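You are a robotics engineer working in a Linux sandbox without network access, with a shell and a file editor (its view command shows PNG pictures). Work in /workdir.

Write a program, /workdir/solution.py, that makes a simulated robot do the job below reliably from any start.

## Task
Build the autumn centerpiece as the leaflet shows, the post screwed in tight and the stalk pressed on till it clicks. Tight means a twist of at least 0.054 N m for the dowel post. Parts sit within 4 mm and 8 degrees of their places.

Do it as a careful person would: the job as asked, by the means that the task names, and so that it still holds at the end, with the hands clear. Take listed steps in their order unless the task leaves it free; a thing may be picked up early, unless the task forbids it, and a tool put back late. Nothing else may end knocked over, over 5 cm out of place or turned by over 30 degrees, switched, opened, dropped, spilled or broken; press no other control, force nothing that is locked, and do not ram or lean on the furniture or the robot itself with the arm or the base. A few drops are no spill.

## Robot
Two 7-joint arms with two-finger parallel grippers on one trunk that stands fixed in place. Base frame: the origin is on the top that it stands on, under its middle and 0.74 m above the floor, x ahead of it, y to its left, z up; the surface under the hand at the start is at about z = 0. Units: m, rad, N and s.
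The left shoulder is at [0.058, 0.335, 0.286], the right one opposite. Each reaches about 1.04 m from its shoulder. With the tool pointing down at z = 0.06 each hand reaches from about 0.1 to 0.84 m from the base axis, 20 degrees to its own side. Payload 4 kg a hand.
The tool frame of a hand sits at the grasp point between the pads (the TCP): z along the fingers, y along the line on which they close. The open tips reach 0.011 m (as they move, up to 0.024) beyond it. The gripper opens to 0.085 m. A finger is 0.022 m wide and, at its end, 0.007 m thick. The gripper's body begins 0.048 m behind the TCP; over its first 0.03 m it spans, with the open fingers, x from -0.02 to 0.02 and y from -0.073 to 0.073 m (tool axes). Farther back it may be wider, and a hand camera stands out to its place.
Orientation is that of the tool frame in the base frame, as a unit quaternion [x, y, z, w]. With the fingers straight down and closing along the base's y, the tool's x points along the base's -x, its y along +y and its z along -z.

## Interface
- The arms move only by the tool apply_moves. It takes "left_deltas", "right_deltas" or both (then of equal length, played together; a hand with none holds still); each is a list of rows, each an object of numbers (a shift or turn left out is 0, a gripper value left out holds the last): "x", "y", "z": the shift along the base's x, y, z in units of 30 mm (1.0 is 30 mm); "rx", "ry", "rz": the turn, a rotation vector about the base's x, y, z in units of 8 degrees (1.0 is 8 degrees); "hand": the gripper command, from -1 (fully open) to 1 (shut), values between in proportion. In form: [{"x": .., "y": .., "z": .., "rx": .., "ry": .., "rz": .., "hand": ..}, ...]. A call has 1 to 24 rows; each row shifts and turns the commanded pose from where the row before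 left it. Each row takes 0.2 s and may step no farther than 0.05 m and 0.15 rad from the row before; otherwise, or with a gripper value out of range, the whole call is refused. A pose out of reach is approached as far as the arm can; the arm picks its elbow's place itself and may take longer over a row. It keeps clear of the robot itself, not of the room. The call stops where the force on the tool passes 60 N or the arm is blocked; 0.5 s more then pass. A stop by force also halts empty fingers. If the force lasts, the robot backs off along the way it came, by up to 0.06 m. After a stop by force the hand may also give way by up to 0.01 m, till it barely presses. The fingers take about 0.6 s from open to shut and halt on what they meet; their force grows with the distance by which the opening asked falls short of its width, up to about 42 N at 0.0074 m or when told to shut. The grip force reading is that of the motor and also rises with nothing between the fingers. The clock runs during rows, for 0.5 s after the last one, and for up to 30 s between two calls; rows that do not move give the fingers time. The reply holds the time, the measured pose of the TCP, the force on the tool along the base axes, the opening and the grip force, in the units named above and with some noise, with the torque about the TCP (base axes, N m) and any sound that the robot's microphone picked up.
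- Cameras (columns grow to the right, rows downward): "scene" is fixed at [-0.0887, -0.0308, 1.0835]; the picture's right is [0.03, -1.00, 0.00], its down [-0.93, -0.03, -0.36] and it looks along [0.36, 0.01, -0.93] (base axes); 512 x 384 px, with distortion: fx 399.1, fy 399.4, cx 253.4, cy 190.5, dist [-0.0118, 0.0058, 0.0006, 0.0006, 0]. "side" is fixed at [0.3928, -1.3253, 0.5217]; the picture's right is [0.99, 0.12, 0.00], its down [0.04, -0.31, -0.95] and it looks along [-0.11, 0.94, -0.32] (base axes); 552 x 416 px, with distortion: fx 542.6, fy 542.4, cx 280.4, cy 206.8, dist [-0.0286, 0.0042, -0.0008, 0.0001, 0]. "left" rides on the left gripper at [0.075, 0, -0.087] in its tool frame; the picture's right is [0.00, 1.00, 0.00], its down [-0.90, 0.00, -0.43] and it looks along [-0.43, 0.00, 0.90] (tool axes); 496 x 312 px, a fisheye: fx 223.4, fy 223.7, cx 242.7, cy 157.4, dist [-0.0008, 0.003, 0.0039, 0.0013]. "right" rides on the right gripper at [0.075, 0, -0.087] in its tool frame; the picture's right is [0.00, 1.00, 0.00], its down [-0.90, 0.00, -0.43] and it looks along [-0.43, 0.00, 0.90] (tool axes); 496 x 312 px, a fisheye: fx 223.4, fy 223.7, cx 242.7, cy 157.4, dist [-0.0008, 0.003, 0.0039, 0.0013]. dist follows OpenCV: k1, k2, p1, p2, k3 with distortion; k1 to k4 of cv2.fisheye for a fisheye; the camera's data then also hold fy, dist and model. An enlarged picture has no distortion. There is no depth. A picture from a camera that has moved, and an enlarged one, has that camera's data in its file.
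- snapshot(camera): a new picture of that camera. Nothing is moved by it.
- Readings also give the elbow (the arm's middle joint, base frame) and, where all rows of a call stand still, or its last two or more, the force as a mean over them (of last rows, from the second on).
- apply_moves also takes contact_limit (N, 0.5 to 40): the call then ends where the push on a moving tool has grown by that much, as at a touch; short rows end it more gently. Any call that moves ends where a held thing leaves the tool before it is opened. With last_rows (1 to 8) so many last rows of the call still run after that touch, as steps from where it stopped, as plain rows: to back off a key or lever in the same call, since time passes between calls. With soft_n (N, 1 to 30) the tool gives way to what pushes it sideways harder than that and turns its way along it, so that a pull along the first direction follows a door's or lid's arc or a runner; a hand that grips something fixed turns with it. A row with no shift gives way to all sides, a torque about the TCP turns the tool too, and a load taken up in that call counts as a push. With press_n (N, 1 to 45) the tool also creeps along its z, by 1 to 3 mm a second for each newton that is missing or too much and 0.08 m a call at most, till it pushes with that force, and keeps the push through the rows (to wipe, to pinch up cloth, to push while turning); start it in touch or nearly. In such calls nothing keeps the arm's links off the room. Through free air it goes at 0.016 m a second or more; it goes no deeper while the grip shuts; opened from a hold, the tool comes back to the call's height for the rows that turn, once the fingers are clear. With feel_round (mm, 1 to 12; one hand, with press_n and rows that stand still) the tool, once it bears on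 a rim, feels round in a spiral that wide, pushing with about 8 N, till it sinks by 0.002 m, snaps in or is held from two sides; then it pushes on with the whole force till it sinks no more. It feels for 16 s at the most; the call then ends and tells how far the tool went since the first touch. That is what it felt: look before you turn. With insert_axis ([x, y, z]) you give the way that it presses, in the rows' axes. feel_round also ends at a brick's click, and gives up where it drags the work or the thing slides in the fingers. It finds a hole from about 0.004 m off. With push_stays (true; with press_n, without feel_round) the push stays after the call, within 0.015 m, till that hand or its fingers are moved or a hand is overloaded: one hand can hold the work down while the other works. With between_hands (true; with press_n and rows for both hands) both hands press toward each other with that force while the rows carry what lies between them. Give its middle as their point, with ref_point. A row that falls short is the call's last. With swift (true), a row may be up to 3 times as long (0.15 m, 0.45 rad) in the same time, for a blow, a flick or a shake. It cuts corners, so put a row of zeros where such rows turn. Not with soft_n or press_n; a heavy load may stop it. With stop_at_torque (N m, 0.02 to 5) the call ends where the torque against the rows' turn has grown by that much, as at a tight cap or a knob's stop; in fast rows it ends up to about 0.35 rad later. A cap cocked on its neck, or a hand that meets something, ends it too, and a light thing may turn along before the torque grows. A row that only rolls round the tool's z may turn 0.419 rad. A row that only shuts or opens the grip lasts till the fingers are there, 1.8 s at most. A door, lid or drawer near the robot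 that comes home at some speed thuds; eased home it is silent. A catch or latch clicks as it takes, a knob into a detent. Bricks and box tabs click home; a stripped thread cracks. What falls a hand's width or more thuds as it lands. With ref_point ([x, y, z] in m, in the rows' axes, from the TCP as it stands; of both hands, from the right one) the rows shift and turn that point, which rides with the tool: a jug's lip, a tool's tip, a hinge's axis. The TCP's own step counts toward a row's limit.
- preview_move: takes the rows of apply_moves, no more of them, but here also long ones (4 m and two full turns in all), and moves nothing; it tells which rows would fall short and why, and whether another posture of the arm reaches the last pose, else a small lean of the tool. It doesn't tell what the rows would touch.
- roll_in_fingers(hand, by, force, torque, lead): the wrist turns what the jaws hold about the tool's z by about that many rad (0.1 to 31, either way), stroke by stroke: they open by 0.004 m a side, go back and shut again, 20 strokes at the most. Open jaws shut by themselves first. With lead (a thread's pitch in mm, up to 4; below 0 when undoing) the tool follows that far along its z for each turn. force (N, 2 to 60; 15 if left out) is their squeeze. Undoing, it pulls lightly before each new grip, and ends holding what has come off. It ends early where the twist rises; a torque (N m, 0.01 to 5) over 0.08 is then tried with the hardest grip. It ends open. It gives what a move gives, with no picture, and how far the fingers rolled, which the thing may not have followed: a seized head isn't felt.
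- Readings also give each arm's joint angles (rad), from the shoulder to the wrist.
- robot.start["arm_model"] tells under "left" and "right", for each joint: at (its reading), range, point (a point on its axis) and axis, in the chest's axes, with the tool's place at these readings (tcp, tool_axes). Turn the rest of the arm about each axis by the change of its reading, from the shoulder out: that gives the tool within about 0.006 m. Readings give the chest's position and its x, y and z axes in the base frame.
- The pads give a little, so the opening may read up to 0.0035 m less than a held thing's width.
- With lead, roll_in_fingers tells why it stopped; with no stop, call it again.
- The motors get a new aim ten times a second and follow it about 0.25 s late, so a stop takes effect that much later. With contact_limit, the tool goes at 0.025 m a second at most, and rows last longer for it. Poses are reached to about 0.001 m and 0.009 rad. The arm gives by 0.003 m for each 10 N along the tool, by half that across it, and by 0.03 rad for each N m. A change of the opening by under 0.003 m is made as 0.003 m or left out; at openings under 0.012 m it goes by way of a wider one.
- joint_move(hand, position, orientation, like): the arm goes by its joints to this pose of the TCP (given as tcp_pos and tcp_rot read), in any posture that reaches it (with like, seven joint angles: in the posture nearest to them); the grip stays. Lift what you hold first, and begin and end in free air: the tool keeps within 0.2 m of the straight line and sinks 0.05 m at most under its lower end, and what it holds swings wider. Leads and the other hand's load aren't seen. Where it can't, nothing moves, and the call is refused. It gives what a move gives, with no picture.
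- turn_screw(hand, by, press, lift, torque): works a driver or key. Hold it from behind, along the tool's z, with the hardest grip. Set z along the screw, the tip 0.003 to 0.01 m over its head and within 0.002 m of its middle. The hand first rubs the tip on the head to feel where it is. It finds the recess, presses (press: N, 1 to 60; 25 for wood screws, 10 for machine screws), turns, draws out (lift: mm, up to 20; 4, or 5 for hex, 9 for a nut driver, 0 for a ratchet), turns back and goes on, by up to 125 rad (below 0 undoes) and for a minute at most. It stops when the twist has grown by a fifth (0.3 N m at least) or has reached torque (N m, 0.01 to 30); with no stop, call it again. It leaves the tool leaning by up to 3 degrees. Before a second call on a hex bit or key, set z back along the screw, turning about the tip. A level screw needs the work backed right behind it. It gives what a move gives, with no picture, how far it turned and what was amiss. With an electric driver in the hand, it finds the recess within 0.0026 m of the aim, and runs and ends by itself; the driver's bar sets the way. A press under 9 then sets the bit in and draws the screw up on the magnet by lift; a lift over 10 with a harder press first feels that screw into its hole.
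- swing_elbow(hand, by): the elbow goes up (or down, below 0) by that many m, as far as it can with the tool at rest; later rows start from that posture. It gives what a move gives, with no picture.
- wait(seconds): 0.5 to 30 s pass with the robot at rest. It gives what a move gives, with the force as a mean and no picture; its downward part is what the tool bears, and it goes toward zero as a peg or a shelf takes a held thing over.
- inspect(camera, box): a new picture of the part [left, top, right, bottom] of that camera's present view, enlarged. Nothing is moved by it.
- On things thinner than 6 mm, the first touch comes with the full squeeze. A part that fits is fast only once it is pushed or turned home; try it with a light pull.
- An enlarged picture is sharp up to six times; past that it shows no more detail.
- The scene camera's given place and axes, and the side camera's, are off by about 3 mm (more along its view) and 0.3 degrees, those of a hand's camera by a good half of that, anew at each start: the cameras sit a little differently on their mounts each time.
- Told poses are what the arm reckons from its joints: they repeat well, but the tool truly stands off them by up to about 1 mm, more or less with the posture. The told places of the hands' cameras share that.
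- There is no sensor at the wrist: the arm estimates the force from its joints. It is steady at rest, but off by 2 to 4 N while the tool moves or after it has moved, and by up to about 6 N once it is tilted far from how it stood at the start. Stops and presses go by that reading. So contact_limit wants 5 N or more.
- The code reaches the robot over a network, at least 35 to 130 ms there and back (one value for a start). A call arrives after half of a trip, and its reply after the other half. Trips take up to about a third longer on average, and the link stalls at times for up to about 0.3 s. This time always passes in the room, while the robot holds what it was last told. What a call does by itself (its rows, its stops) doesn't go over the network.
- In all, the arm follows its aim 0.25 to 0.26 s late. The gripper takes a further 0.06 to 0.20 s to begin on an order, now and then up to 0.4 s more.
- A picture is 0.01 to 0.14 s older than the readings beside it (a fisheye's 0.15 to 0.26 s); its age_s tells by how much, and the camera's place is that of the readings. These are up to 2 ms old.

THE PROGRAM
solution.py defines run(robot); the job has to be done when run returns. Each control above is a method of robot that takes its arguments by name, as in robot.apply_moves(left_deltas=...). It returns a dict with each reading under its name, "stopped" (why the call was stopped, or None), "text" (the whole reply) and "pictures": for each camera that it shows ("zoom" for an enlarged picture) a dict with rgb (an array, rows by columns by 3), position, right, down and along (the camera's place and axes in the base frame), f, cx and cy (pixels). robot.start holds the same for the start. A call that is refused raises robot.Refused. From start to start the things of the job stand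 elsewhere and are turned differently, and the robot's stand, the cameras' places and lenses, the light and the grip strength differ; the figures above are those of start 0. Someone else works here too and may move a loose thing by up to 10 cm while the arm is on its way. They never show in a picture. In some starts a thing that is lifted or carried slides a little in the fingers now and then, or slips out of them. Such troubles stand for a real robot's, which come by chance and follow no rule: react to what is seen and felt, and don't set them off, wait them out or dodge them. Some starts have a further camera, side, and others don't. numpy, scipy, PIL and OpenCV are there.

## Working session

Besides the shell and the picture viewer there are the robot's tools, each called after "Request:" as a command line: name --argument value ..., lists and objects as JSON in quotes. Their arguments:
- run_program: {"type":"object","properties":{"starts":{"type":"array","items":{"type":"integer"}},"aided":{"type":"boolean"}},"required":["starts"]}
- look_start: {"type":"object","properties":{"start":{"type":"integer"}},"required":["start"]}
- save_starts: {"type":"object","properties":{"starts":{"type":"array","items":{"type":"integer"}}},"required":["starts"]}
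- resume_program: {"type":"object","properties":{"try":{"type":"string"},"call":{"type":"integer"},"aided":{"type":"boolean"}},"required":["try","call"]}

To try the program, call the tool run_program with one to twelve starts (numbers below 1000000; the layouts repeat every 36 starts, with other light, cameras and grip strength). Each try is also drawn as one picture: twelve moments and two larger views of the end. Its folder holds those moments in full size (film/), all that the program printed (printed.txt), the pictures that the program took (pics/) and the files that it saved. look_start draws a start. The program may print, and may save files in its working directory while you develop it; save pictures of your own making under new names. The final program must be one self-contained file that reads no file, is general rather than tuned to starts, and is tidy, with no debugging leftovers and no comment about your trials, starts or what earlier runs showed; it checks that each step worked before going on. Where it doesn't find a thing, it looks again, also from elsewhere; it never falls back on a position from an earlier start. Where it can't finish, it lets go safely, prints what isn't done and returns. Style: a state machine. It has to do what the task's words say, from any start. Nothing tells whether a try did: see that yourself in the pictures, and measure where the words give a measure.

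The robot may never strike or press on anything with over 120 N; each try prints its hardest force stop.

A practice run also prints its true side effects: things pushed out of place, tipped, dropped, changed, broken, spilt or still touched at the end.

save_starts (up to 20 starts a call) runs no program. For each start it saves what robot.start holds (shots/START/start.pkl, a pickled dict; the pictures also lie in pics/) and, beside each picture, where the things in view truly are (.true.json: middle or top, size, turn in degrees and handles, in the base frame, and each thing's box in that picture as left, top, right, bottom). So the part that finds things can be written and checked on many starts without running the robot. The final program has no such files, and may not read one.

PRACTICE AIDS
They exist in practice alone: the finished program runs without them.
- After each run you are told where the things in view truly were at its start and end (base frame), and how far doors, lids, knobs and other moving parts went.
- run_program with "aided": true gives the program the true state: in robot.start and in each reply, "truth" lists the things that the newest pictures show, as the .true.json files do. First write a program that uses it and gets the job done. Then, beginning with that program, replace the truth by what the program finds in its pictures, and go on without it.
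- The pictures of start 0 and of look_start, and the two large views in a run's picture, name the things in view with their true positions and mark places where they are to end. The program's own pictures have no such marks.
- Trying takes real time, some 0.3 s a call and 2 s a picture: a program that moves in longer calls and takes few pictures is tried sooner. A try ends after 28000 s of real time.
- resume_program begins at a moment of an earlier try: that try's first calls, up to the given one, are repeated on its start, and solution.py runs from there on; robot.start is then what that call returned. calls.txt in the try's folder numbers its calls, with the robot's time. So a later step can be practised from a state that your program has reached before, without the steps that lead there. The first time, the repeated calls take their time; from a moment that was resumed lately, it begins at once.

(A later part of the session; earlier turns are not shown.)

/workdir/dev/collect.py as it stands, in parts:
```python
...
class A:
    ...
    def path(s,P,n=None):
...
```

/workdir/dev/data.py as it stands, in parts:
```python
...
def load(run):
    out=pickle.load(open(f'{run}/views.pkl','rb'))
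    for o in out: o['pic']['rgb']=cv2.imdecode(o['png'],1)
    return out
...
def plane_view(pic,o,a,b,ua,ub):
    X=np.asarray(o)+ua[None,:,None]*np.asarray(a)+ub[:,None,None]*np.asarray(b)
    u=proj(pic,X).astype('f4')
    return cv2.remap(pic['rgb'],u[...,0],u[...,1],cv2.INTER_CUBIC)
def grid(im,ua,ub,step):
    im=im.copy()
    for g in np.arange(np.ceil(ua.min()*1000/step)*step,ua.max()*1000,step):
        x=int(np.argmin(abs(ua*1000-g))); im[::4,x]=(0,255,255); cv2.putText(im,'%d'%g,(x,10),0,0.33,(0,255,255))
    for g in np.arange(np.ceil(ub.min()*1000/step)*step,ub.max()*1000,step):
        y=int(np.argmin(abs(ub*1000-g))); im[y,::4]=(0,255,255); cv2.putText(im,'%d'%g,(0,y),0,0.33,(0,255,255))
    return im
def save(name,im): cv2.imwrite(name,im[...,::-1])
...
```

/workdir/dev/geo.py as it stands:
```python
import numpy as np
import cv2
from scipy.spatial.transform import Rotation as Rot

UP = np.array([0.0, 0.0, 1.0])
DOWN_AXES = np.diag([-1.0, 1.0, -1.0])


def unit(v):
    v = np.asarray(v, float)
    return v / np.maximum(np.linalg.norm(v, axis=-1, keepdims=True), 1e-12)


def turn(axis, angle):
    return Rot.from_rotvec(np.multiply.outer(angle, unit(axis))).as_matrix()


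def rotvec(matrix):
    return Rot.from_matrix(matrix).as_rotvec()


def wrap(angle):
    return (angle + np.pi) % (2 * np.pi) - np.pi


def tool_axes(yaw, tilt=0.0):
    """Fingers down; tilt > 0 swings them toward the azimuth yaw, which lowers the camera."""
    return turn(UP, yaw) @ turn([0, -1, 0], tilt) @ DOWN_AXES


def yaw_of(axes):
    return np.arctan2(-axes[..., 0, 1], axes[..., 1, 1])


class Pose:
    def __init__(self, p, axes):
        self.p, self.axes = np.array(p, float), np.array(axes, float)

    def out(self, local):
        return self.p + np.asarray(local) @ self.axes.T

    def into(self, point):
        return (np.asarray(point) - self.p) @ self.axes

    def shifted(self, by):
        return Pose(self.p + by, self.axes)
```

Request:
run_program --starts '[1,2,9,11,13,14,17,19,22,41,48,59]' --aided true

```text
start 1: the program ran to its end; ended at 26 s after 28 calls; force stops 0; side effects: none; picture: runs/013_start1/film.png
truly, at the start (base frame, m): centerpiece plank middle [0.35, -0.132, 0.016], turned 67.0 degrees; large wooden leaf middle [0.345, 0.141, 0.021], turned -90.0 degrees; orange wooden pumpkin middle [0.079, 0.075, 0.021], turned 15.0 degrees; small wooden leaf middle [0.347, -0.371, 0.021], turned -90.0 degrees; lilac wooden pumpkin middle [0.249, -0.384, 0.027], turned -126.0 degrees; cream wooden pumpkin middle [0.421, 0.076, 0.023], turned 103.0 degrees; candle holder middle [0.165, 0.065, 0.016], turned -168.0 degrees; dinner candle middle [0.445, 0.252, 0.063], turned -90.0 degrees; pegged pine cone middle [0.347, 0.252, 0.044], turned -90.0 degrees; candle holder middle [0.362, -0.529, 0.025], turned 125.0 degrees; dinner candle middle [0.445, -0.48, 0.063], turned -90.0 degrees; pegged pine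 cone middle [0.425, -0.347, 0.044], turned 110.0 degrees; red silk dahlia middle [0.255, 0.252, 0.04], turned -90.0 degrees; yellow silk dahlia middle [0.106, -0.47, 0.031], turned 157.0 degrees; pink silk dahlia middle [0.249, -0.524, 0.04], turned -66.0 degrees; dowel post middle [0.445, 0.18, 0.078], turned -90.0 degrees
truly, at the end (base frame, m): centerpiece plank middle [0.35, -0.132, 0.016], turned 67.0 degrees; large wooden leaf middle [0.345, 0.141, 0.021], turned -90.0 degrees; orange wooden pumpkin middle [0.079, 0.075, 0.021], turned 15.0 degrees; small wooden leaf middle [0.347, -0.371, 0.021], turned -90.0 degrees; lilac wooden pumpkin middle [0.249, -0.384, 0.027], turned -126.0 degrees; cream wooden pumpkin middle [0.421, 0.076, 0.023], turned 103.0 degrees; candle holder middle [0.165, 0.065, 0.016], turned -168.0 degrees; dinner candle middle [0.445, 0.252, 0.063], turned -90.0 degrees; pegged pine cone middle [0.347, 0.252, 0.044], turned -90.0 degrees; candle holder middle [0.362, -0.529, 0.025], turned 125.0 degrees; dinner candle middle [0.445, -0.48, 0.063], turned -90.0 degrees; pegged pine cone middle [0.425, -0.347, 0.044], turned 110.0 degrees; red silk dahlia middle [0.255, 0.252, 0.04], turned -90.0 degrees; yellow silk dahlia middle [0.106, -0.47, 0.031], turned 157.0 degrees; pink silk dahlia middle [0.249, -0.524, 0.04], turned -66.0 degrees; dowel post middle [0.445, 0.18, 0.078], turned -90.0 degrees

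start 2: the program ran to its end; ended at 26 s after 31 calls; force stops 0; side effects: none; picture: runs/013_start2/film.png
truly, at the start (base frame, m): centerpiece plank middle [0.282, 0.016, 0.016], turned -98.0 degrees; large wooden leaf middle [0.345, 0.291, 0.021], turned -90.0 degrees; orange wooden pumpkin middle [0.243, 0.243, 0.03], turned 86.0 degrees; small wooden leaf middle [0.347, -0.221, 0.021], turned -90.0 degrees; lilac wooden pumpkin middle [0.093, -0.167, 0.018], turned -104.0 degrees; cream wooden pumpkin middle [0.392, 0.38, 0.023], turned -17.0 degrees; candle holder middle [0.252, 0.33, 0.025], turned -90.0 degrees; dinner candle middle [0.445, 0.402, 0.063], turned -90.0 degrees; pegged pine cone middle [0.318, 0.408, 0.044], turned -19.0 degrees; candle holder middle [0.518, -0.37, 0.017], turned 91.0 degrees; dinner candle middle [0.445, -0.33, 0.063], turned -90.0 degrees; pegged pine cone middle [0.412, -0.264, 0.044], turned -155.0 degrees; red silk dahlia middle [0.141, 0.207, 0.031], turned 148.0 degrees; yellow silk dahlia middle [0.146, -0.387, 0.031], turned 158.0 degrees; pink silk dahlia middle [0.178, -0.281, 0.031], turned -82.0 degrees; dowel post middle [0.445, 0.33, 0.078], turned -90.0 degrees
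truly, at the end (base frame, m): centerpiece plank middle [0.282, 0.016, 0.016], turned -98.0 degrees; large wooden leaf middle [0.345, 0.291, 0.021], turned -90.0 degrees; orange wooden pumpkin middle [0.243, 0.243, 0.03], turned 86.0 degrees; small wooden leaf middle [0.347, -0.221, 0.021], turned -90.0 degrees; lilac wooden pumpkin middle [0.093, -0.167, 0.018], turned -104.0 degrees; cream wooden pumpkin middle [0.392, 0.38, 0.023], turned -17.0 degrees; candle holder middle [0.252, 0.33, 0.025], turned -90.0 degrees; dinner candle middle [0.445, 0.402, 0.063], turned -90.0 degrees; pegged pine cone middle [0.318, 0.408, 0.044], turned -19.0 degrees; candle holder middle [0.518, -0.37, 0.017], turned 91.0 degrees; dinner candle middle [0.445, -0.33, 0.063], turned -90.0 degrees; pegged pine cone middle [0.412, -0.264, 0.044], turned -155.0 degrees; red silk dahlia middle [0.141, 0.207, 0.031], turned 148.0 degrees; yellow silk dahlia middle [0.146, -0.387, 0.031], turned 158.0 degrees; pink silk dahlia middle [0.178, -0.281, 0.031], turned -82.0 degrees; dowel post middle [0.445, 0.33, 0.078], turned -90.0 degrees

start 9: the program ran to its end; ended at 29 s after 29 calls; force stops 0; side effects: none; picture: runs/013_start9/film.png
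truly, at the start (base frame, m): centerpiece plank middle [0.319, -0.185, 0.016], turned 95.0 degrees; large wooden leaf middle [0.345, 0.091, 0.021], turned -90.0 degrees; orange wooden pumpkin middle [0.2, 0.025, 0.026], turned -106.0 degrees; small wooden leaf middle [0.347, -0.421, 0.021], turned -90.0 degrees; lilac wooden pumpkin middle [0.136, -0.417, 0.018], turned 138.0 degrees; cream wooden pumpkin middle [0.415, 0.06, 0.023], turned -91.0 degrees; candle holder middle [0.252, 0.13, 0.025], turned -90.0 degrees; dinner candle middle [0.445, 0.202, 0.063], turned -90.0 degrees; pegged pine cone middle [0.342, 0.231, 0.044], turned -64.0 degrees; candle holder middle [0.36, -0.533, 0.025], turned 100.0 degrees; dinner candle middle [0.445, -0.53, 0.063], turned -90.0 degrees; pegged pine cone middle [0.461, -0.469, 0.044], turned -22.0 degrees; red silk dahlia middle [0.255, 0.202, 0.04], turned -90.0 degrees; yellow silk dahlia middle [0.063, -0.541, 0.031], turned 156.0 degrees; pink silk dahlia middle [0.158, -0.544, 0.031], turned -116.0 degrees; dowel post middle [0.445, 0.13, 0.078], turned -90.0 degrees
truly, at the end (base frame, m): centerpiece plank middle [0.319, -0.185, 0.016], turned 95.0 degrees; large wooden leaf middle [0.345, 0.091, 0.021], turned -90.0 degrees; orange wooden pumpkin middle [0.2, 0.025, 0.026], turned -106.0 degrees; small wooden leaf middle [0.347, -0.421, 0.021], turned -90.0 degrees; lilac wooden pumpkin middle [0.136, -0.417, 0.018], turned 138.0 degrees; cream wooden pumpkin middle [0.415, 0.06, 0.023], turned -91.0 degrees; candle holder middle [0.252, 0.13, 0.025], turned -90.0 degrees; dinner candle middle [0.445, 0.202, 0.063], turned -90.0 degrees; pegged pine cone middle [0.342, 0.231, 0.044], turned -64.0 degrees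; candle holder middle [0.36, -0.533, 0.025], turned 100.0 degrees; dinner candle middle [0.445, -0.53, 0.063], turned -90.0 degrees; pegged pine cone middle [0.461, -0.469, 0.044], turned -22.0 degrees; red silk dahlia middle [0.255, 0.202, 0.04], turned -90.0 degrees; yellow silk dahlia middle [0.063, -0.541, 0.031], turned 156.0 degrees; pink silk dahlia middle [0.158, -0.544, 0.031], turned -116.0 degrees; dowel post middle [0.445, 0.13, 0.078], turned -90.0 degrees

start 11: the program ran to its end; ended at 25 s after 31 calls; force stops 0; side effects: none; picture: runs/013_start11/film.png
truly, at the start (base frame, m): centerpiece plank middle [0.268, -0.001, 0.016], turned -36.0 degrees; large wooden leaf middle [0.345, 0.291, 0.021], turned -90.0 degrees; orange wooden pumpkin middle [0.25, 0.324, 0.03], turned -98.0 degrees; small wooden leaf middle [0.347, -0.221, 0.021], turned -90.0 degrees; lilac wooden pumpkin middle [0.055, -0.207, 0.018], turned 149.0 degrees; cream wooden pumpkin middle [0.419, 0.282, 0.023], turned -134.0 degrees; candle holder middle [0.251, 0.431, 0.025], turned -70.0 degrees; dinner candle middle [0.445, 0.402, 0.063], turned -90.0 degrees; pegged pine cone middle [0.317, 0.421, 0.044], turned -104.0 degrees; candle holder middle [0.438, -0.423, 0.017], turned 0.0 degrees; dinner candle middle [0.445, -0.33, 0.063], turned -90.0 degrees; pegged pine cone middle [0.499, -0.356, 0.035], turned -96.0 degrees; red silk dahlia middle [0.146, 0.253, 0.031], turned 141.0 degrees; yellow silk dahlia middle [0.252, -0.28, 0.04], turned -90.0 degrees; pink silk dahlia middle [0.212, -0.353, 0.04], turned 174.0 degrees; dowel post middle [0.445, 0.33, 0.078], turned -90.0 degrees
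truly, at the end (base frame, m): centerpiece plank middle [0.268, -0.001, 0.016], turned -36.0 degrees; large wooden leaf middle [0.345, 0.291, 0.021], turned -90.0 degrees; orange wooden pumpkin middle [0.25, 0.324, 0.03], turned -98.0 degrees; small wooden leaf middle [0.347, -0.221, 0.021], turned -90.0 degrees; lilac wooden pumpkin middle [0.055, -0.207, 0.018], turned 149.0 degrees; cream wooden pumpkin middle [0.419, 0.282, 0.023], turned -134.0 degrees; candle holder middle [0.251, 0.431, 0.025], turned -70.0 degrees; dinner candle middle [0.445, 0.402, 0.063], turned -90.0 degrees; pegged pine cone middle [0.317, 0.421, 0.044], turned -104.0 degrees; candle holder middle [0.438, -0.423, 0.017], turned 0.0 degrees; dinner candle middle [0.445, -0.33, 0.063], turned -90.0 degrees; pegged pine cone middle [0.499, -0.356, 0.035], turned -96.0 degrees; red silk dahlia middle [0.146, 0.253, 0.031], turned 141.0 degrees; yellow silk dahlia middle [0.252, -0.28, 0.04], turned -90.0 degrees; pink silk dahlia middle [0.212, -0.353, 0.04], turned 174.0 degrees; dowel post middle [0.445, 0.33, 0.078], turned -90.0 degrees

start 13: the program ran to its end; ended at 25 s after 31 calls; force stops 0; side effects: none; picture: runs/013_start13/film.png
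truly, at the start (base frame, m): centerpiece plank middle [0.301, 0.018, 0.016], turned 132.0 degrees; large wooden leaf middle [0.345, 0.291, 0.021], turned -90.0 degrees; orange wooden pumpkin middle [0.258, 0.26, 0.03], turned -90.0 degrees; small wooden leaf middle [0.342, -0.215, 0.021], turned -89.0 degrees; lilac wooden pumpkin middle [0.192, -0.198, 0.022], turned -65.0 degrees; cream wooden pumpkin middle [0.433, 0.225, 0.023], turned 164.0 degrees; candle holder middle [0.252, 0.33, 0.025], turned -90.0 degrees; dinner candle middle [0.445, 0.402, 0.063], turned -90.0 degrees; pegged pine cone middle [0.347, 0.402, 0.044], turned -90.0 degrees; candle holder middle [0.379, -0.365, 0.025], turned 12.0 degrees; dinner candle middle [0.441, -0.323, 0.063], turned -89.0 degrees; pegged pine cone middle [0.435, -0.228, 0.044], turned -89.0 degrees; red silk dahlia middle [0.152, 0.224, 0.031], turned 158.0 degrees; yellow silk dahlia middle [0.243, -0.314, 0.04], turned -91.0 degrees; pink silk dahlia middle [0.173, -0.448, 0.031], turned 152.0 degrees; dowel post middle [0.445, 0.33, 0.078], turned -90.0 degrees
truly, at the end (base frame, m): centerpiece plank middle [0.301, 0.018, 0.016], turned 132.0 degrees; large wooden leaf middle [0.345, 0.291, 0.021], turned -90.0 degrees; orange wooden pumpkin middle [0.258, 0.26, 0.03], turned -90.0 degrees; small wooden leaf middle [0.342, -0.215, 0.021], turned -89.0 degrees; lilac wooden pumpkin middle [0.192, -0.198, 0.022], turned -65.0 degrees; cream wooden pumpkin middle [0.433, 0.225, 0.023], turned 164.0 degrees; candle holder middle [0.252, 0.33, 0.025], turned -90.0 degrees; dinner candle middle [0.445, 0.402, 0.063], turned -90.0 degrees; pegged pine cone middle [0.347, 0.402, 0.044], turned -90.0 degrees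; candle holder middle [0.379, -0.365, 0.025], turned 12.0 degrees; dinner candle middle [0.441, -0.323, 0.063], turned -89.0 degrees; pegged pine cone middle [0.435, -0.228, 0.044], turned -89.0 degrees; red silk dahlia middle [0.152, 0.224, 0.031], turned 158.0 degrees; yellow silk dahlia middle [0.243, -0.314, 0.04], turned -91.0 degrees; pink silk dahlia middle [0.173, -0.448, 0.031], turned 152.0 degrees; dowel post middle [0.445, 0.33, 0.078], turned -90.0 degrees

start 14: the program ran to its end; ended at 33 s after 32 calls; force stops 0; side effects: none; picture: runs/013_start14/film.png
truly, at the start (base frame, m): centerpiece plank middle [0.305, 0.091, 0.016], turned 173.0 degrees; large wooden leaf middle [0.345, 0.291, 0.021], turned -90.0 degrees; orange wooden pumpkin middle [0.251, 0.294, 0.03], turned 131.0 degrees; small wooden leaf middle [0.347, -0.221, 0.021], turned -90.0 degrees; lilac wooden pumpkin middle [0.128, -0.173, 0.018], turned 171.0 degrees; cream wooden pumpkin middle [0.541, 0.358, 0.014], turned 89.0 degrees; candle holder middle [0.075, 0.222, 0.016], turned 73.0 degrees; dinner candle middle [0.445, 0.402, 0.063], turned -90.0 degrees; pegged pine cone middle [0.378, 0.427, 0.044], turned 117.0 degrees; candle holder middle [0.288, -0.289, 0.025], turned -65.0 degrees; dinner candle middle [0.445, -0.33, 0.063], turned -90.0 degrees; pegged pine cone middle [0.44, -0.235, 0.044], turned -90.0 degrees; red silk dahlia middle [0.255, 0.402, 0.04], turned -90.0 degrees; yellow silk dahlia middle [0.155, -0.356, 0.031], turned -136.0 degrees; pink silk dahlia middle [0.238, -0.378, 0.04], turned 174.0 degrees; dowel post middle [0.445, 0.33, 0.078], turned -90.0 degrees
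truly, at the end (base frame, m): centerpiece plank middle [0.305, 0.091, 0.016], turned 173.0 degrees; large wooden leaf middle [0.345, 0.291, 0.021], turned -90.0 degrees; orange wooden pumpkin middle [0.251, 0.294, 0.03], turned 131.0 degrees; small wooden leaf middle [0.347, -0.221, 0.021], turned -90.0 degrees; lilac wooden pumpkin middle [0.128, -0.173, 0.018], turned 171.0 degrees; cream wooden pumpkin middle [0.541, 0.358, 0.014], turned 89.0 degrees; candle holder middle [0.075, 0.222, 0.016], turned 73.0 degrees; dinner candle middle [0.445, 0.402, 0.063], turned -90.0 degrees; pegged pine cone middle [0.378, 0.427, 0.044], turned 117.0 degrees; candle holder middle [0.288, -0.289, 0.025], turned -65.0 degrees; dinner candle middle [0.445, -0.33, 0.063], turned -90.0 degrees; pegged pine cone middle [0.44, -0.235, 0.044], turned -90.0 degrees; red silk dahlia middle [0.255, 0.402, 0.04], turned -90.0 degrees; yellow silk dahlia middle [0.155, -0.356, 0.031], turned -136.0 degrees; pink silk dahlia middle [0.238, -0.378, 0.04], turned 174.0 degrees; dowel post middle [0.445, 0.33, 0.078], turned -90.0 degrees

start 17: the program ran to its end; ended at 26 s after 28 calls; force stops 0; side effects: none; picture: runs/013_start17/film.png
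truly, at the start (base frame, m): centerpiece plank middle [0.242, -0.048, 0.016], turned 21.0 degrees; large wooden leaf middle [0.345, 0.191, 0.021], turned -90.0 degrees; orange wooden pumpkin middle [0.135, 0.125, 0.021], turned 49.0 degrees; small wooden leaf middle [0.347, -0.321, 0.021], turned -90.0 degrees; lilac wooden pumpkin middle [0.152, -0.242, 0.018], turned -120.0 degrees; cream wooden pumpkin middle [0.44, 0.16, 0.023], turned -90.0 degrees; candle holder middle [0.252, 0.23, 0.025], turned -90.0 degrees; dinner candle middle [0.445, 0.302, 0.063], turned -90.0 degrees; pegged pine cone middle [0.366, 0.334, 0.044], turned 12.0 degrees; candle holder middle [0.368, -0.525, 0.017], turned -178.0 degrees; dinner candle middle [0.445, -0.43, 0.063], turned -90.0 degrees; pegged pine cone middle [0.499, -0.343, 0.035], turned 75.0 degrees; red silk dahlia middle [0.123, 0.223, 0.031], turned 6.0 degrees; yellow silk dahlia middle [0.05, -0.422, 0.031], turned 41.0 degrees; pink silk dahlia middle [0.242, -0.435, 0.04], turned -31.0 degrees; dowel post middle [0.445, 0.23, 0.078], turned -90.0 degrees
truly, at the end (base frame, m): centerpiece plank middle [0.242, -0.048, 0.016], turned 21.0 degrees; large wooden leaf middle [0.345, 0.191, 0.021], turned -90.0 degrees; orange wooden pumpkin middle [0.135, 0.125, 0.021], turned 49.0 degrees; small wooden leaf middle [0.347, -0.321, 0.021], turned -90.0 degrees; lilac wooden pumpkin middle [0.152, -0.242, 0.018], turned -120.0 degrees; cream wooden pumpkin middle [0.44, 0.16, 0.023], turned -90.0 degrees; candle holder middle [0.252, 0.23, 0.025], turned -90.0 degrees; dinner candle middle [0.445, 0.302, 0.063], turned -90.0 degrees; pegged pine cone middle [0.366, 0.334, 0.044], turned 12.0 degrees; candle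 holder middle [0.368, -0.525, 0.017], turned -178.0 degrees; dinner candle middle [0.445, -0.43, 0.063], turned -90.0 degrees; pegged pine cone middle [0.499, -0.343, 0.035], turned 75.0 degrees; red silk dahlia middle [0.123, 0.223, 0.031], turned 6.0 degrees; yellow silk dahlia middle [0.05, -0.422, 0.031], turned 41.0 degrees; pink silk dahlia middle [0.242, -0.435, 0.04], turned -31.0 degrees; dowel post middle [0.445, 0.23, 0.078], turned -90.0 degrees

start 19: the program ran to its end; ended at 25 s after 28 calls; force stops 0; side effects: none; picture: runs/013_start19/film.png
truly, at the start (base frame, m): centerpiece plank middle [0.292, -0.073, 0.016], turned 152.0 degrees; large wooden leaf middle [0.345, 0.191, 0.021], turned -90.0 degrees; orange wooden pumpkin middle [0.053, 0.176, 0.021], turned 71.0 degrees; small wooden leaf middle [0.347, -0.321, 0.021], turned -90.0 degrees; lilac wooden pumpkin middle [0.213, -0.314, 0.027], turned 96.0 degrees; cream wooden pumpkin middle [0.444, 0.146, 0.023], turned -168.0 degrees; candle holder middle [0.219, 0.125, 0.025], turned -85.0 degrees; dinner candle middle [0.445, 0.302, 0.063], turned -90.0 degrees; pegged pine cone middle [0.296, 0.334, 0.044], turned -179.0 degrees; candle holder middle [0.522, -0.317, 0.017], turned 91.0 degrees; dinner candle middle [0.445, -0.43, 0.063], turned -90.0 degrees; pegged pine cone middle [0.418, -0.265, 0.035], turned 160.0 degrees; red silk dahlia middle [0.252, 0.21, 0.04], turned 100.0 degrees; yellow silk dahlia middle [0.157, -0.504, 0.031], turned 57.0 degrees; pink silk dahlia middle [0.219, -0.424, 0.04], turned 109.0 degrees; dowel post middle [0.445, 0.23, 0.078], turned -90.0 degrees
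truly, at the end (base frame, m): centerpiece plank middle [0.292, -0.073, 0.016], turned 152.0 degrees; large wooden leaf middle [0.345, 0.191, 0.021], turned -90.0 degrees; orange wooden pumpkin middle [0.053, 0.176, 0.021], turned 71.0 degrees; small wooden leaf middle [0.347, -0.321, 0.021], turned -90.0 degrees; lilac wooden pumpkin middle [0.213, -0.314, 0.027], turned 96.0 degrees; cream wooden pumpkin middle [0.444, 0.146, 0.023], turned -168.0 degrees; candle holder middle [0.219, 0.125, 0.025], turned -85.0 degrees; dinner candle middle [0.445, 0.302, 0.063], turned -90.0 degrees; pegged pine cone middle [0.296, 0.334, 0.044], turned -179.0 degrees; candle holder middle [0.522, -0.317, 0.017], turned 91.0 degrees; dinner candle middle [0.445, -0.43, 0.063], turned -90.0 degrees; pegged pine cone middle [0.418, -0.265, 0.035], turned 160.0 degrees; red silk dahlia middle [0.252, 0.21, 0.04], turned 100.0 degrees; yellow silk dahlia middle [0.157, -0.504, 0.031], turned 57.0 degrees; pink silk dahlia middle [0.219, -0.424, 0.04], turned 109.0 degrees; dowel post middle [0.445, 0.23, 0.078], turned -90.0 degrees

start 22: the program ran to its end; ended at 25 s after 28 calls; force stops 0; side effects: none; picture: runs/013_start22/film.png
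truly, at the start (base frame, m): centerpiece plank middle [0.319, -0.168, 0.016], turned -122.0 degrees; large wooden leaf middle [0.345, 0.091, 0.021], turned -90.0 degrees; orange wooden pumpkin middle [0.258, 0.06, 0.03], turned -90.0 degrees; small wooden leaf middle [0.347, -0.421, 0.021], turned -90.0 degrees; lilac wooden pumpkin middle [0.112, -0.46, 0.018], turned -17.0 degrees; cream wooden pumpkin middle [0.544, 0.133, 0.014], turned -96.0 degrees; candle holder middle [0.101, 0.063, 0.016], turned 166.0 degrees; dinner candle middle [0.445, 0.202, 0.063], turned -90.0 degrees; pegged pine cone middle [0.55, 0.064, 0.035], turned 123.0 degrees; candle holder middle [0.378, -0.585, 0.025], turned -36.0 degrees; dinner candle middle [0.445, -0.53, 0.063], turned -90.0 degrees; pegged pine cone middle [0.428, -0.476, 0.044], turned -74.0 degrees; red silk dahlia middle [0.255, 0.202, 0.04], turned -90.0 degrees; yellow silk dahlia middle [0.15, -0.578, 0.031], turned -149.0 degrees; pink silk dahlia middle [0.252, -0.555, 0.04], turned -90.0 degrees; dowel post middle [0.445, 0.13, 0.078], turned -90.0 degrees
truly, at the end (base frame, m): centerpiece plank middle [0.319, -0.168, 0.016], turned -122.0 degrees; large wooden leaf middle [0.345, 0.091, 0.021], turned -90.0 degrees; orange wooden pumpkin middle [0.258, 0.06, 0.03], turned -90.0 degrees; small wooden leaf middle [0.347, -0.421, 0.021], turned -90.0 degrees; lilac wooden pumpkin middle [0.112, -0.46, 0.018], turned -17.0 degrees; cream wooden pumpkin middle [0.544, 0.133, 0.014], turned -96.0 degrees; candle holder middle [0.101, 0.063, 0.016], turned 166.0 degrees; dinner candle middle [0.445, 0.202, 0.063], turned -90.0 degrees; pegged pine cone middle [0.55, 0.064, 0.035], turned 123.0 degrees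; candle holder middle [0.378, -0.585, 0.025], turned -36.0 degrees; dinner candle middle [0.445, -0.53, 0.063], turned -90.0 degrees; pegged pine cone middle [0.428, -0.476, 0.044], turned -74.0 degrees; red silk dahlia middle [0.255, 0.202, 0.04], turned -90.0 degrees; yellow silk dahlia middle [0.15, -0.578, 0.031], turned -149.0 degrees; pink silk dahlia middle [0.252, -0.555, 0.04], turned -90.0 degrees; dowel post middle [0.445, 0.13, 0.078], turned -90.0 degrees

start 41: the program ran to its end; ended at 25 s after 28 calls; force stops 0; side effects: none; picture: runs/013_start41/film.png
truly, at the start (base frame, m): centerpiece plank middle [0.275, -0.075, 0.016], turned -90.0 degrees; large wooden leaf middle [0.345, 0.191, 0.021], turned -90.0 degrees; orange wooden pumpkin middle [0.119, 0.135, 0.021], turned 85.0 degrees; small wooden leaf middle [0.347, -0.321, 0.021], turned -90.0 degrees; lilac wooden pumpkin middle [0.149, -0.262, 0.018], turned 141.0 degrees; cream wooden pumpkin middle [0.431, 0.183, 0.023], turned 85.0 degrees; candle holder middle [0.247, 0.108, 0.02], turned 174.0 degrees; dinner candle middle [0.445, 0.302, 0.063], turned -90.0 degrees; pegged pine cone middle [0.347, 0.302, 0.044], turned -90.0 degrees; candle holder middle [0.521, -0.401, 0.017], turned -88.0 degrees; dinner candle middle [0.445, -0.43, 0.063], turned -90.0 degrees; pegged pine cone middle [0.26, -0.279, 0.044], turned -19.0 degrees; red silk dahlia middle [0.255, 0.302, 0.04], turned -90.0 degrees; yellow silk dahlia middle [0.18, -0.37, 0.031], turned -112.0 degrees; pink silk dahlia middle [0.134, -0.465, 0.031], turned -16.0 degrees; dowel post middle [0.445, 0.23, 0.078], turned -90.0 degrees
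truly, at the end (base frame, m): centerpiece plank middle [0.275, -0.075, 0.016], turned -90.0 degrees; large wooden leaf middle [0.345, 0.191, 0.021], turned -90.0 degrees; orange wooden pumpkin middle [0.119, 0.135, 0.021], turned 85.0 degrees; small wooden leaf middle [0.347, -0.321, 0.021], turned -90.0 degrees; lilac wooden pumpkin middle [0.149, -0.262, 0.018], turned 141.0 degrees; cream wooden pumpkin middle [0.431, 0.183, 0.023], turned 85.0 degrees; candle holder middle [0.247, 0.108, 0.02], turned 174.0 degrees; dinner candle middle [0.445, 0.302, 0.063], turned -90.0 degrees; pegged pine cone middle [0.347, 0.302, 0.044], turned -90.0 degrees; candle holder middle [0.521, -0.401, 0.017], turned -88.0 degrees; dinner candle middle [0.445, -0.43, 0.063], turned -90.0 degrees; pegged pine cone middle [0.26, -0.279, 0.044], turned -19.0 degrees; red silk dahlia middle [0.255, 0.302, 0.04], turned -90.0 degrees; yellow silk dahlia middle [0.18, -0.37, 0.031], turned -112.0 degrees; pink silk dahlia middle [0.134, -0.465, 0.031], turned -16.0 degrees; dowel post middle [0.445, 0.23, 0.078], turned -90.0 degrees

start 48: the program ran to its end; ended at 29 s after 29 calls; force stops 0; side effects: none; picture: runs/013_start48/film.png
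truly, at the start (base frame, m): centerpiece plank middle [0.25, -0.111, 0.016], turned 160.0 degrees; large wooden leaf middle [0.295, 0.141, 0.021], turned -90.0 degrees; orange wooden pumpkin middle [0.075, 0.073, 0.021], turned 175.0 degrees; small wooden leaf middle [0.297, -0.371, 0.021], turned -90.0 degrees; lilac wooden pumpkin middle [0.165, -0.326, 0.027], turned 57.0 degrees; cream wooden pumpkin middle [0.371, 0.079, 0.023], turned -14.0 degrees; candle holder middle [0.201, 0.145, 0.025], turned 145.0 degrees; dinner candle middle [0.395, 0.252, 0.063], turned -90.0 degrees; pegged pine cone middle [0.34, 0.278, 0.044], turned -143.0 degrees; candle holder middle [0.277, -0.513, 0.025], turned -176.0 degrees; dinner candle middle [0.395, -0.48, 0.063], turned -90.0 degrees; pegged pine cone middle [0.603, -0.408, 0.021], turned 85.0 degrees; red silk dahlia middle [0.096, 0.158, 0.031], turned 55.0 degrees; yellow silk dahlia middle [0.069, -0.427, 0.031], turned 72.0 degrees; pink silk dahlia middle [0.162, -0.506, 0.04], turned -21.0 degrees; dowel post middle [0.395, 0.18, 0.078], turned -90.0 degrees
truly, at the end (base frame, m): centerpiece plank middle [0.25, -0.111, 0.016], turned 160.0 degrees; large wooden leaf middle [0.295, 0.141, 0.021], turned -90.0 degrees; orange wooden pumpkin middle [0.075, 0.073, 0.021], turned 175.0 degrees; small wooden leaf middle [0.297, -0.371, 0.021], turned -90.0 degrees; lilac wooden pumpkin middle [0.165, -0.326, 0.027], turned 57.0 degrees; cream wooden pumpkin middle [0.371, 0.079, 0.023], turned -14.0 degrees; candle holder middle [0.201, 0.145, 0.025], turned 145.0 degrees; dinner candle middle [0.395, 0.252, 0.063], turned -90.0 degrees; pegged pine cone middle [0.34, 0.278, 0.044], turned -143.0 degrees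; candle holder middle [0.277, -0.513, 0.025], turned -176.0 degrees; dinner candle middle [0.395, -0.48, 0.063], turned -90.0 degrees; pegged pine cone middle [0.603, -0.408, 0.021], turned 85.0 degrees; red silk dahlia middle [0.096, 0.158, 0.031], turned 55.0 degrees; yellow silk dahlia middle [0.069, -0.427, 0.031], turned 72.0 degrees; pink silk dahlia middle [0.162, -0.506, 0.04], turned -21.0 degrees; dowel post middle [0.395, 0.18, 0.078], turned -90.0 degrees

start 59: the program ran to its end; ended at 25 s after 28 calls; force stops 0; side effects: none; picture: runs/013_start59/film.png
truly, at the start (base frame, m): centerpiece plank middle [0.198, -0.086, 0.016], turned -86.0 degrees; large wooden leaf middle [0.295, 0.191, 0.021], turned -90.0 degrees; orange wooden pumpkin middle [0.184, 0.141, 0.03], turned 32.0 degrees; small wooden leaf middle [0.297, -0.321, 0.021], turned -90.0 degrees; lilac wooden pumpkin middle [0.2, -0.308, 0.027], turned -90.0 degrees; cream wooden pumpkin middle [0.409, 0.175, 0.023], turned 7.0 degrees; candle holder middle [0.202, 0.23, 0.025], turned -90.0 degrees; dinner candle middle [0.395, 0.302, 0.063], turned -90.0 degrees; pegged pine cone middle [0.333, 0.298, 0.044], turned 131.0 degrees; candle holder middle [0.413, -0.476, 0.025], turned -7.0 degrees; dinner candle middle [0.395, -0.43, 0.063], turned -90.0 degrees; pegged pine cone middle [0.448, -0.343, 0.035], turned -155.0 degrees; red silk dahlia middle [0.205, 0.302, 0.04], turned -90.0 degrees; yellow silk dahlia middle [0.162, -0.378, 0.04], turned 41.0 degrees; pink silk dahlia middle [0.15, -0.47, 0.031], turned 156.0 degrees; dowel post middle [0.395, 0.23, 0.078], turned -90.0 degrees
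truly, at the end (base frame, m): centerpiece plank middle [0.198, -0.086, 0.016], turned -86.0 degrees; large wooden leaf middle [0.295, 0.191, 0.021], turned -90.0 degrees; orange wooden pumpkin middle [0.184, 0.141, 0.03], turned 32.0 degrees; small wooden leaf middle [0.297, -0.321, 0.021], turned -90.0 degrees; lilac wooden pumpkin middle [0.2, -0.308, 0.027], turned -90.0 degrees; cream wooden pumpkin middle [0.409, 0.175, 0.023], turned 7.0 degrees; candle holder middle [0.202, 0.23, 0.025], turned -90.0 degrees; dinner candle middle [0.395, 0.302, 0.063], turned -90.0 degrees; pegged pine cone middle [0.333, 0.298, 0.044], turned 131.0 degrees; candle holder middle [0.413, -0.476, 0.025], turned -7.0 degrees; dinner candle middle [0.395, -0.43, 0.063], turned -90.0 degrees; pegged pine cone middle [0.448, -0.343, 0.035], turned -155.0 degrees; red silk dahlia middle [0.205, 0.302, 0.04], turned -90.0 degrees; yellow silk dahlia middle [0.162, -0.378, 0.04], turned 41.0 degrees; pink silk dahlia middle [0.15, -0.47, 0.031], turned 156.0 degrees; dowel post middle [0.395, 0.23, 0.078], turned -90.0 degrees
```

```bash
cd /workdir; ls runs; cat runs/013*/log.txt | cut -c1-400 | sort | uniq -c
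```

```text
002_start0
004_start0
005_start0
006_start0
006_start1
006_start2
007_start0
008_start0
008_start12
008_start18
008_start20
008_start5
008_start7
009_start12
010_start3
011_start3
012_start3
013_start1
013_start11
013_start13
013_start14
013_start17
013_start19
013_start2
013_start22
013_start41
013_start48
013_start59
013_start9
     12 ['stopped', 'text', '2.03 times; it has an f, cx and cy of its own', 'truth', 'pictures']
```

```bash
cd /workdir; python3 - <<'E'
import pickle,sys,cv2,numpy as np
sys.path.insert(0,'dev')
from data import *
V=load('runs/012_start3')
F=load('runs/013_start14'); F=[v for v in F if v['tag']=='fingers']
G=load('runs/013_start19'); G=[v for v in G if v['tag']=='fingers']
ims=[v['pic']['rgb'] for v in F[:2]+G[2:3]]
# leaves rectified
for i,c,L in ((0,(0.345,0.191,0.023),50),(10,(0.347,-0.321,0.023),50)):
    ua=np.linspace(-0.05,0.05,744); ub=np.linspace(-0.028,0.028,417)
    ims.append(grid(plane_view(V[i]['pic'],c,[0,1,0],[1,0,0],ua,ub),ua,ub,5))
save('m.png',np.vstack([np.hstack(ims[:3]),np.hstack(ims[3:])]))
E
```

```text
(no output)
```

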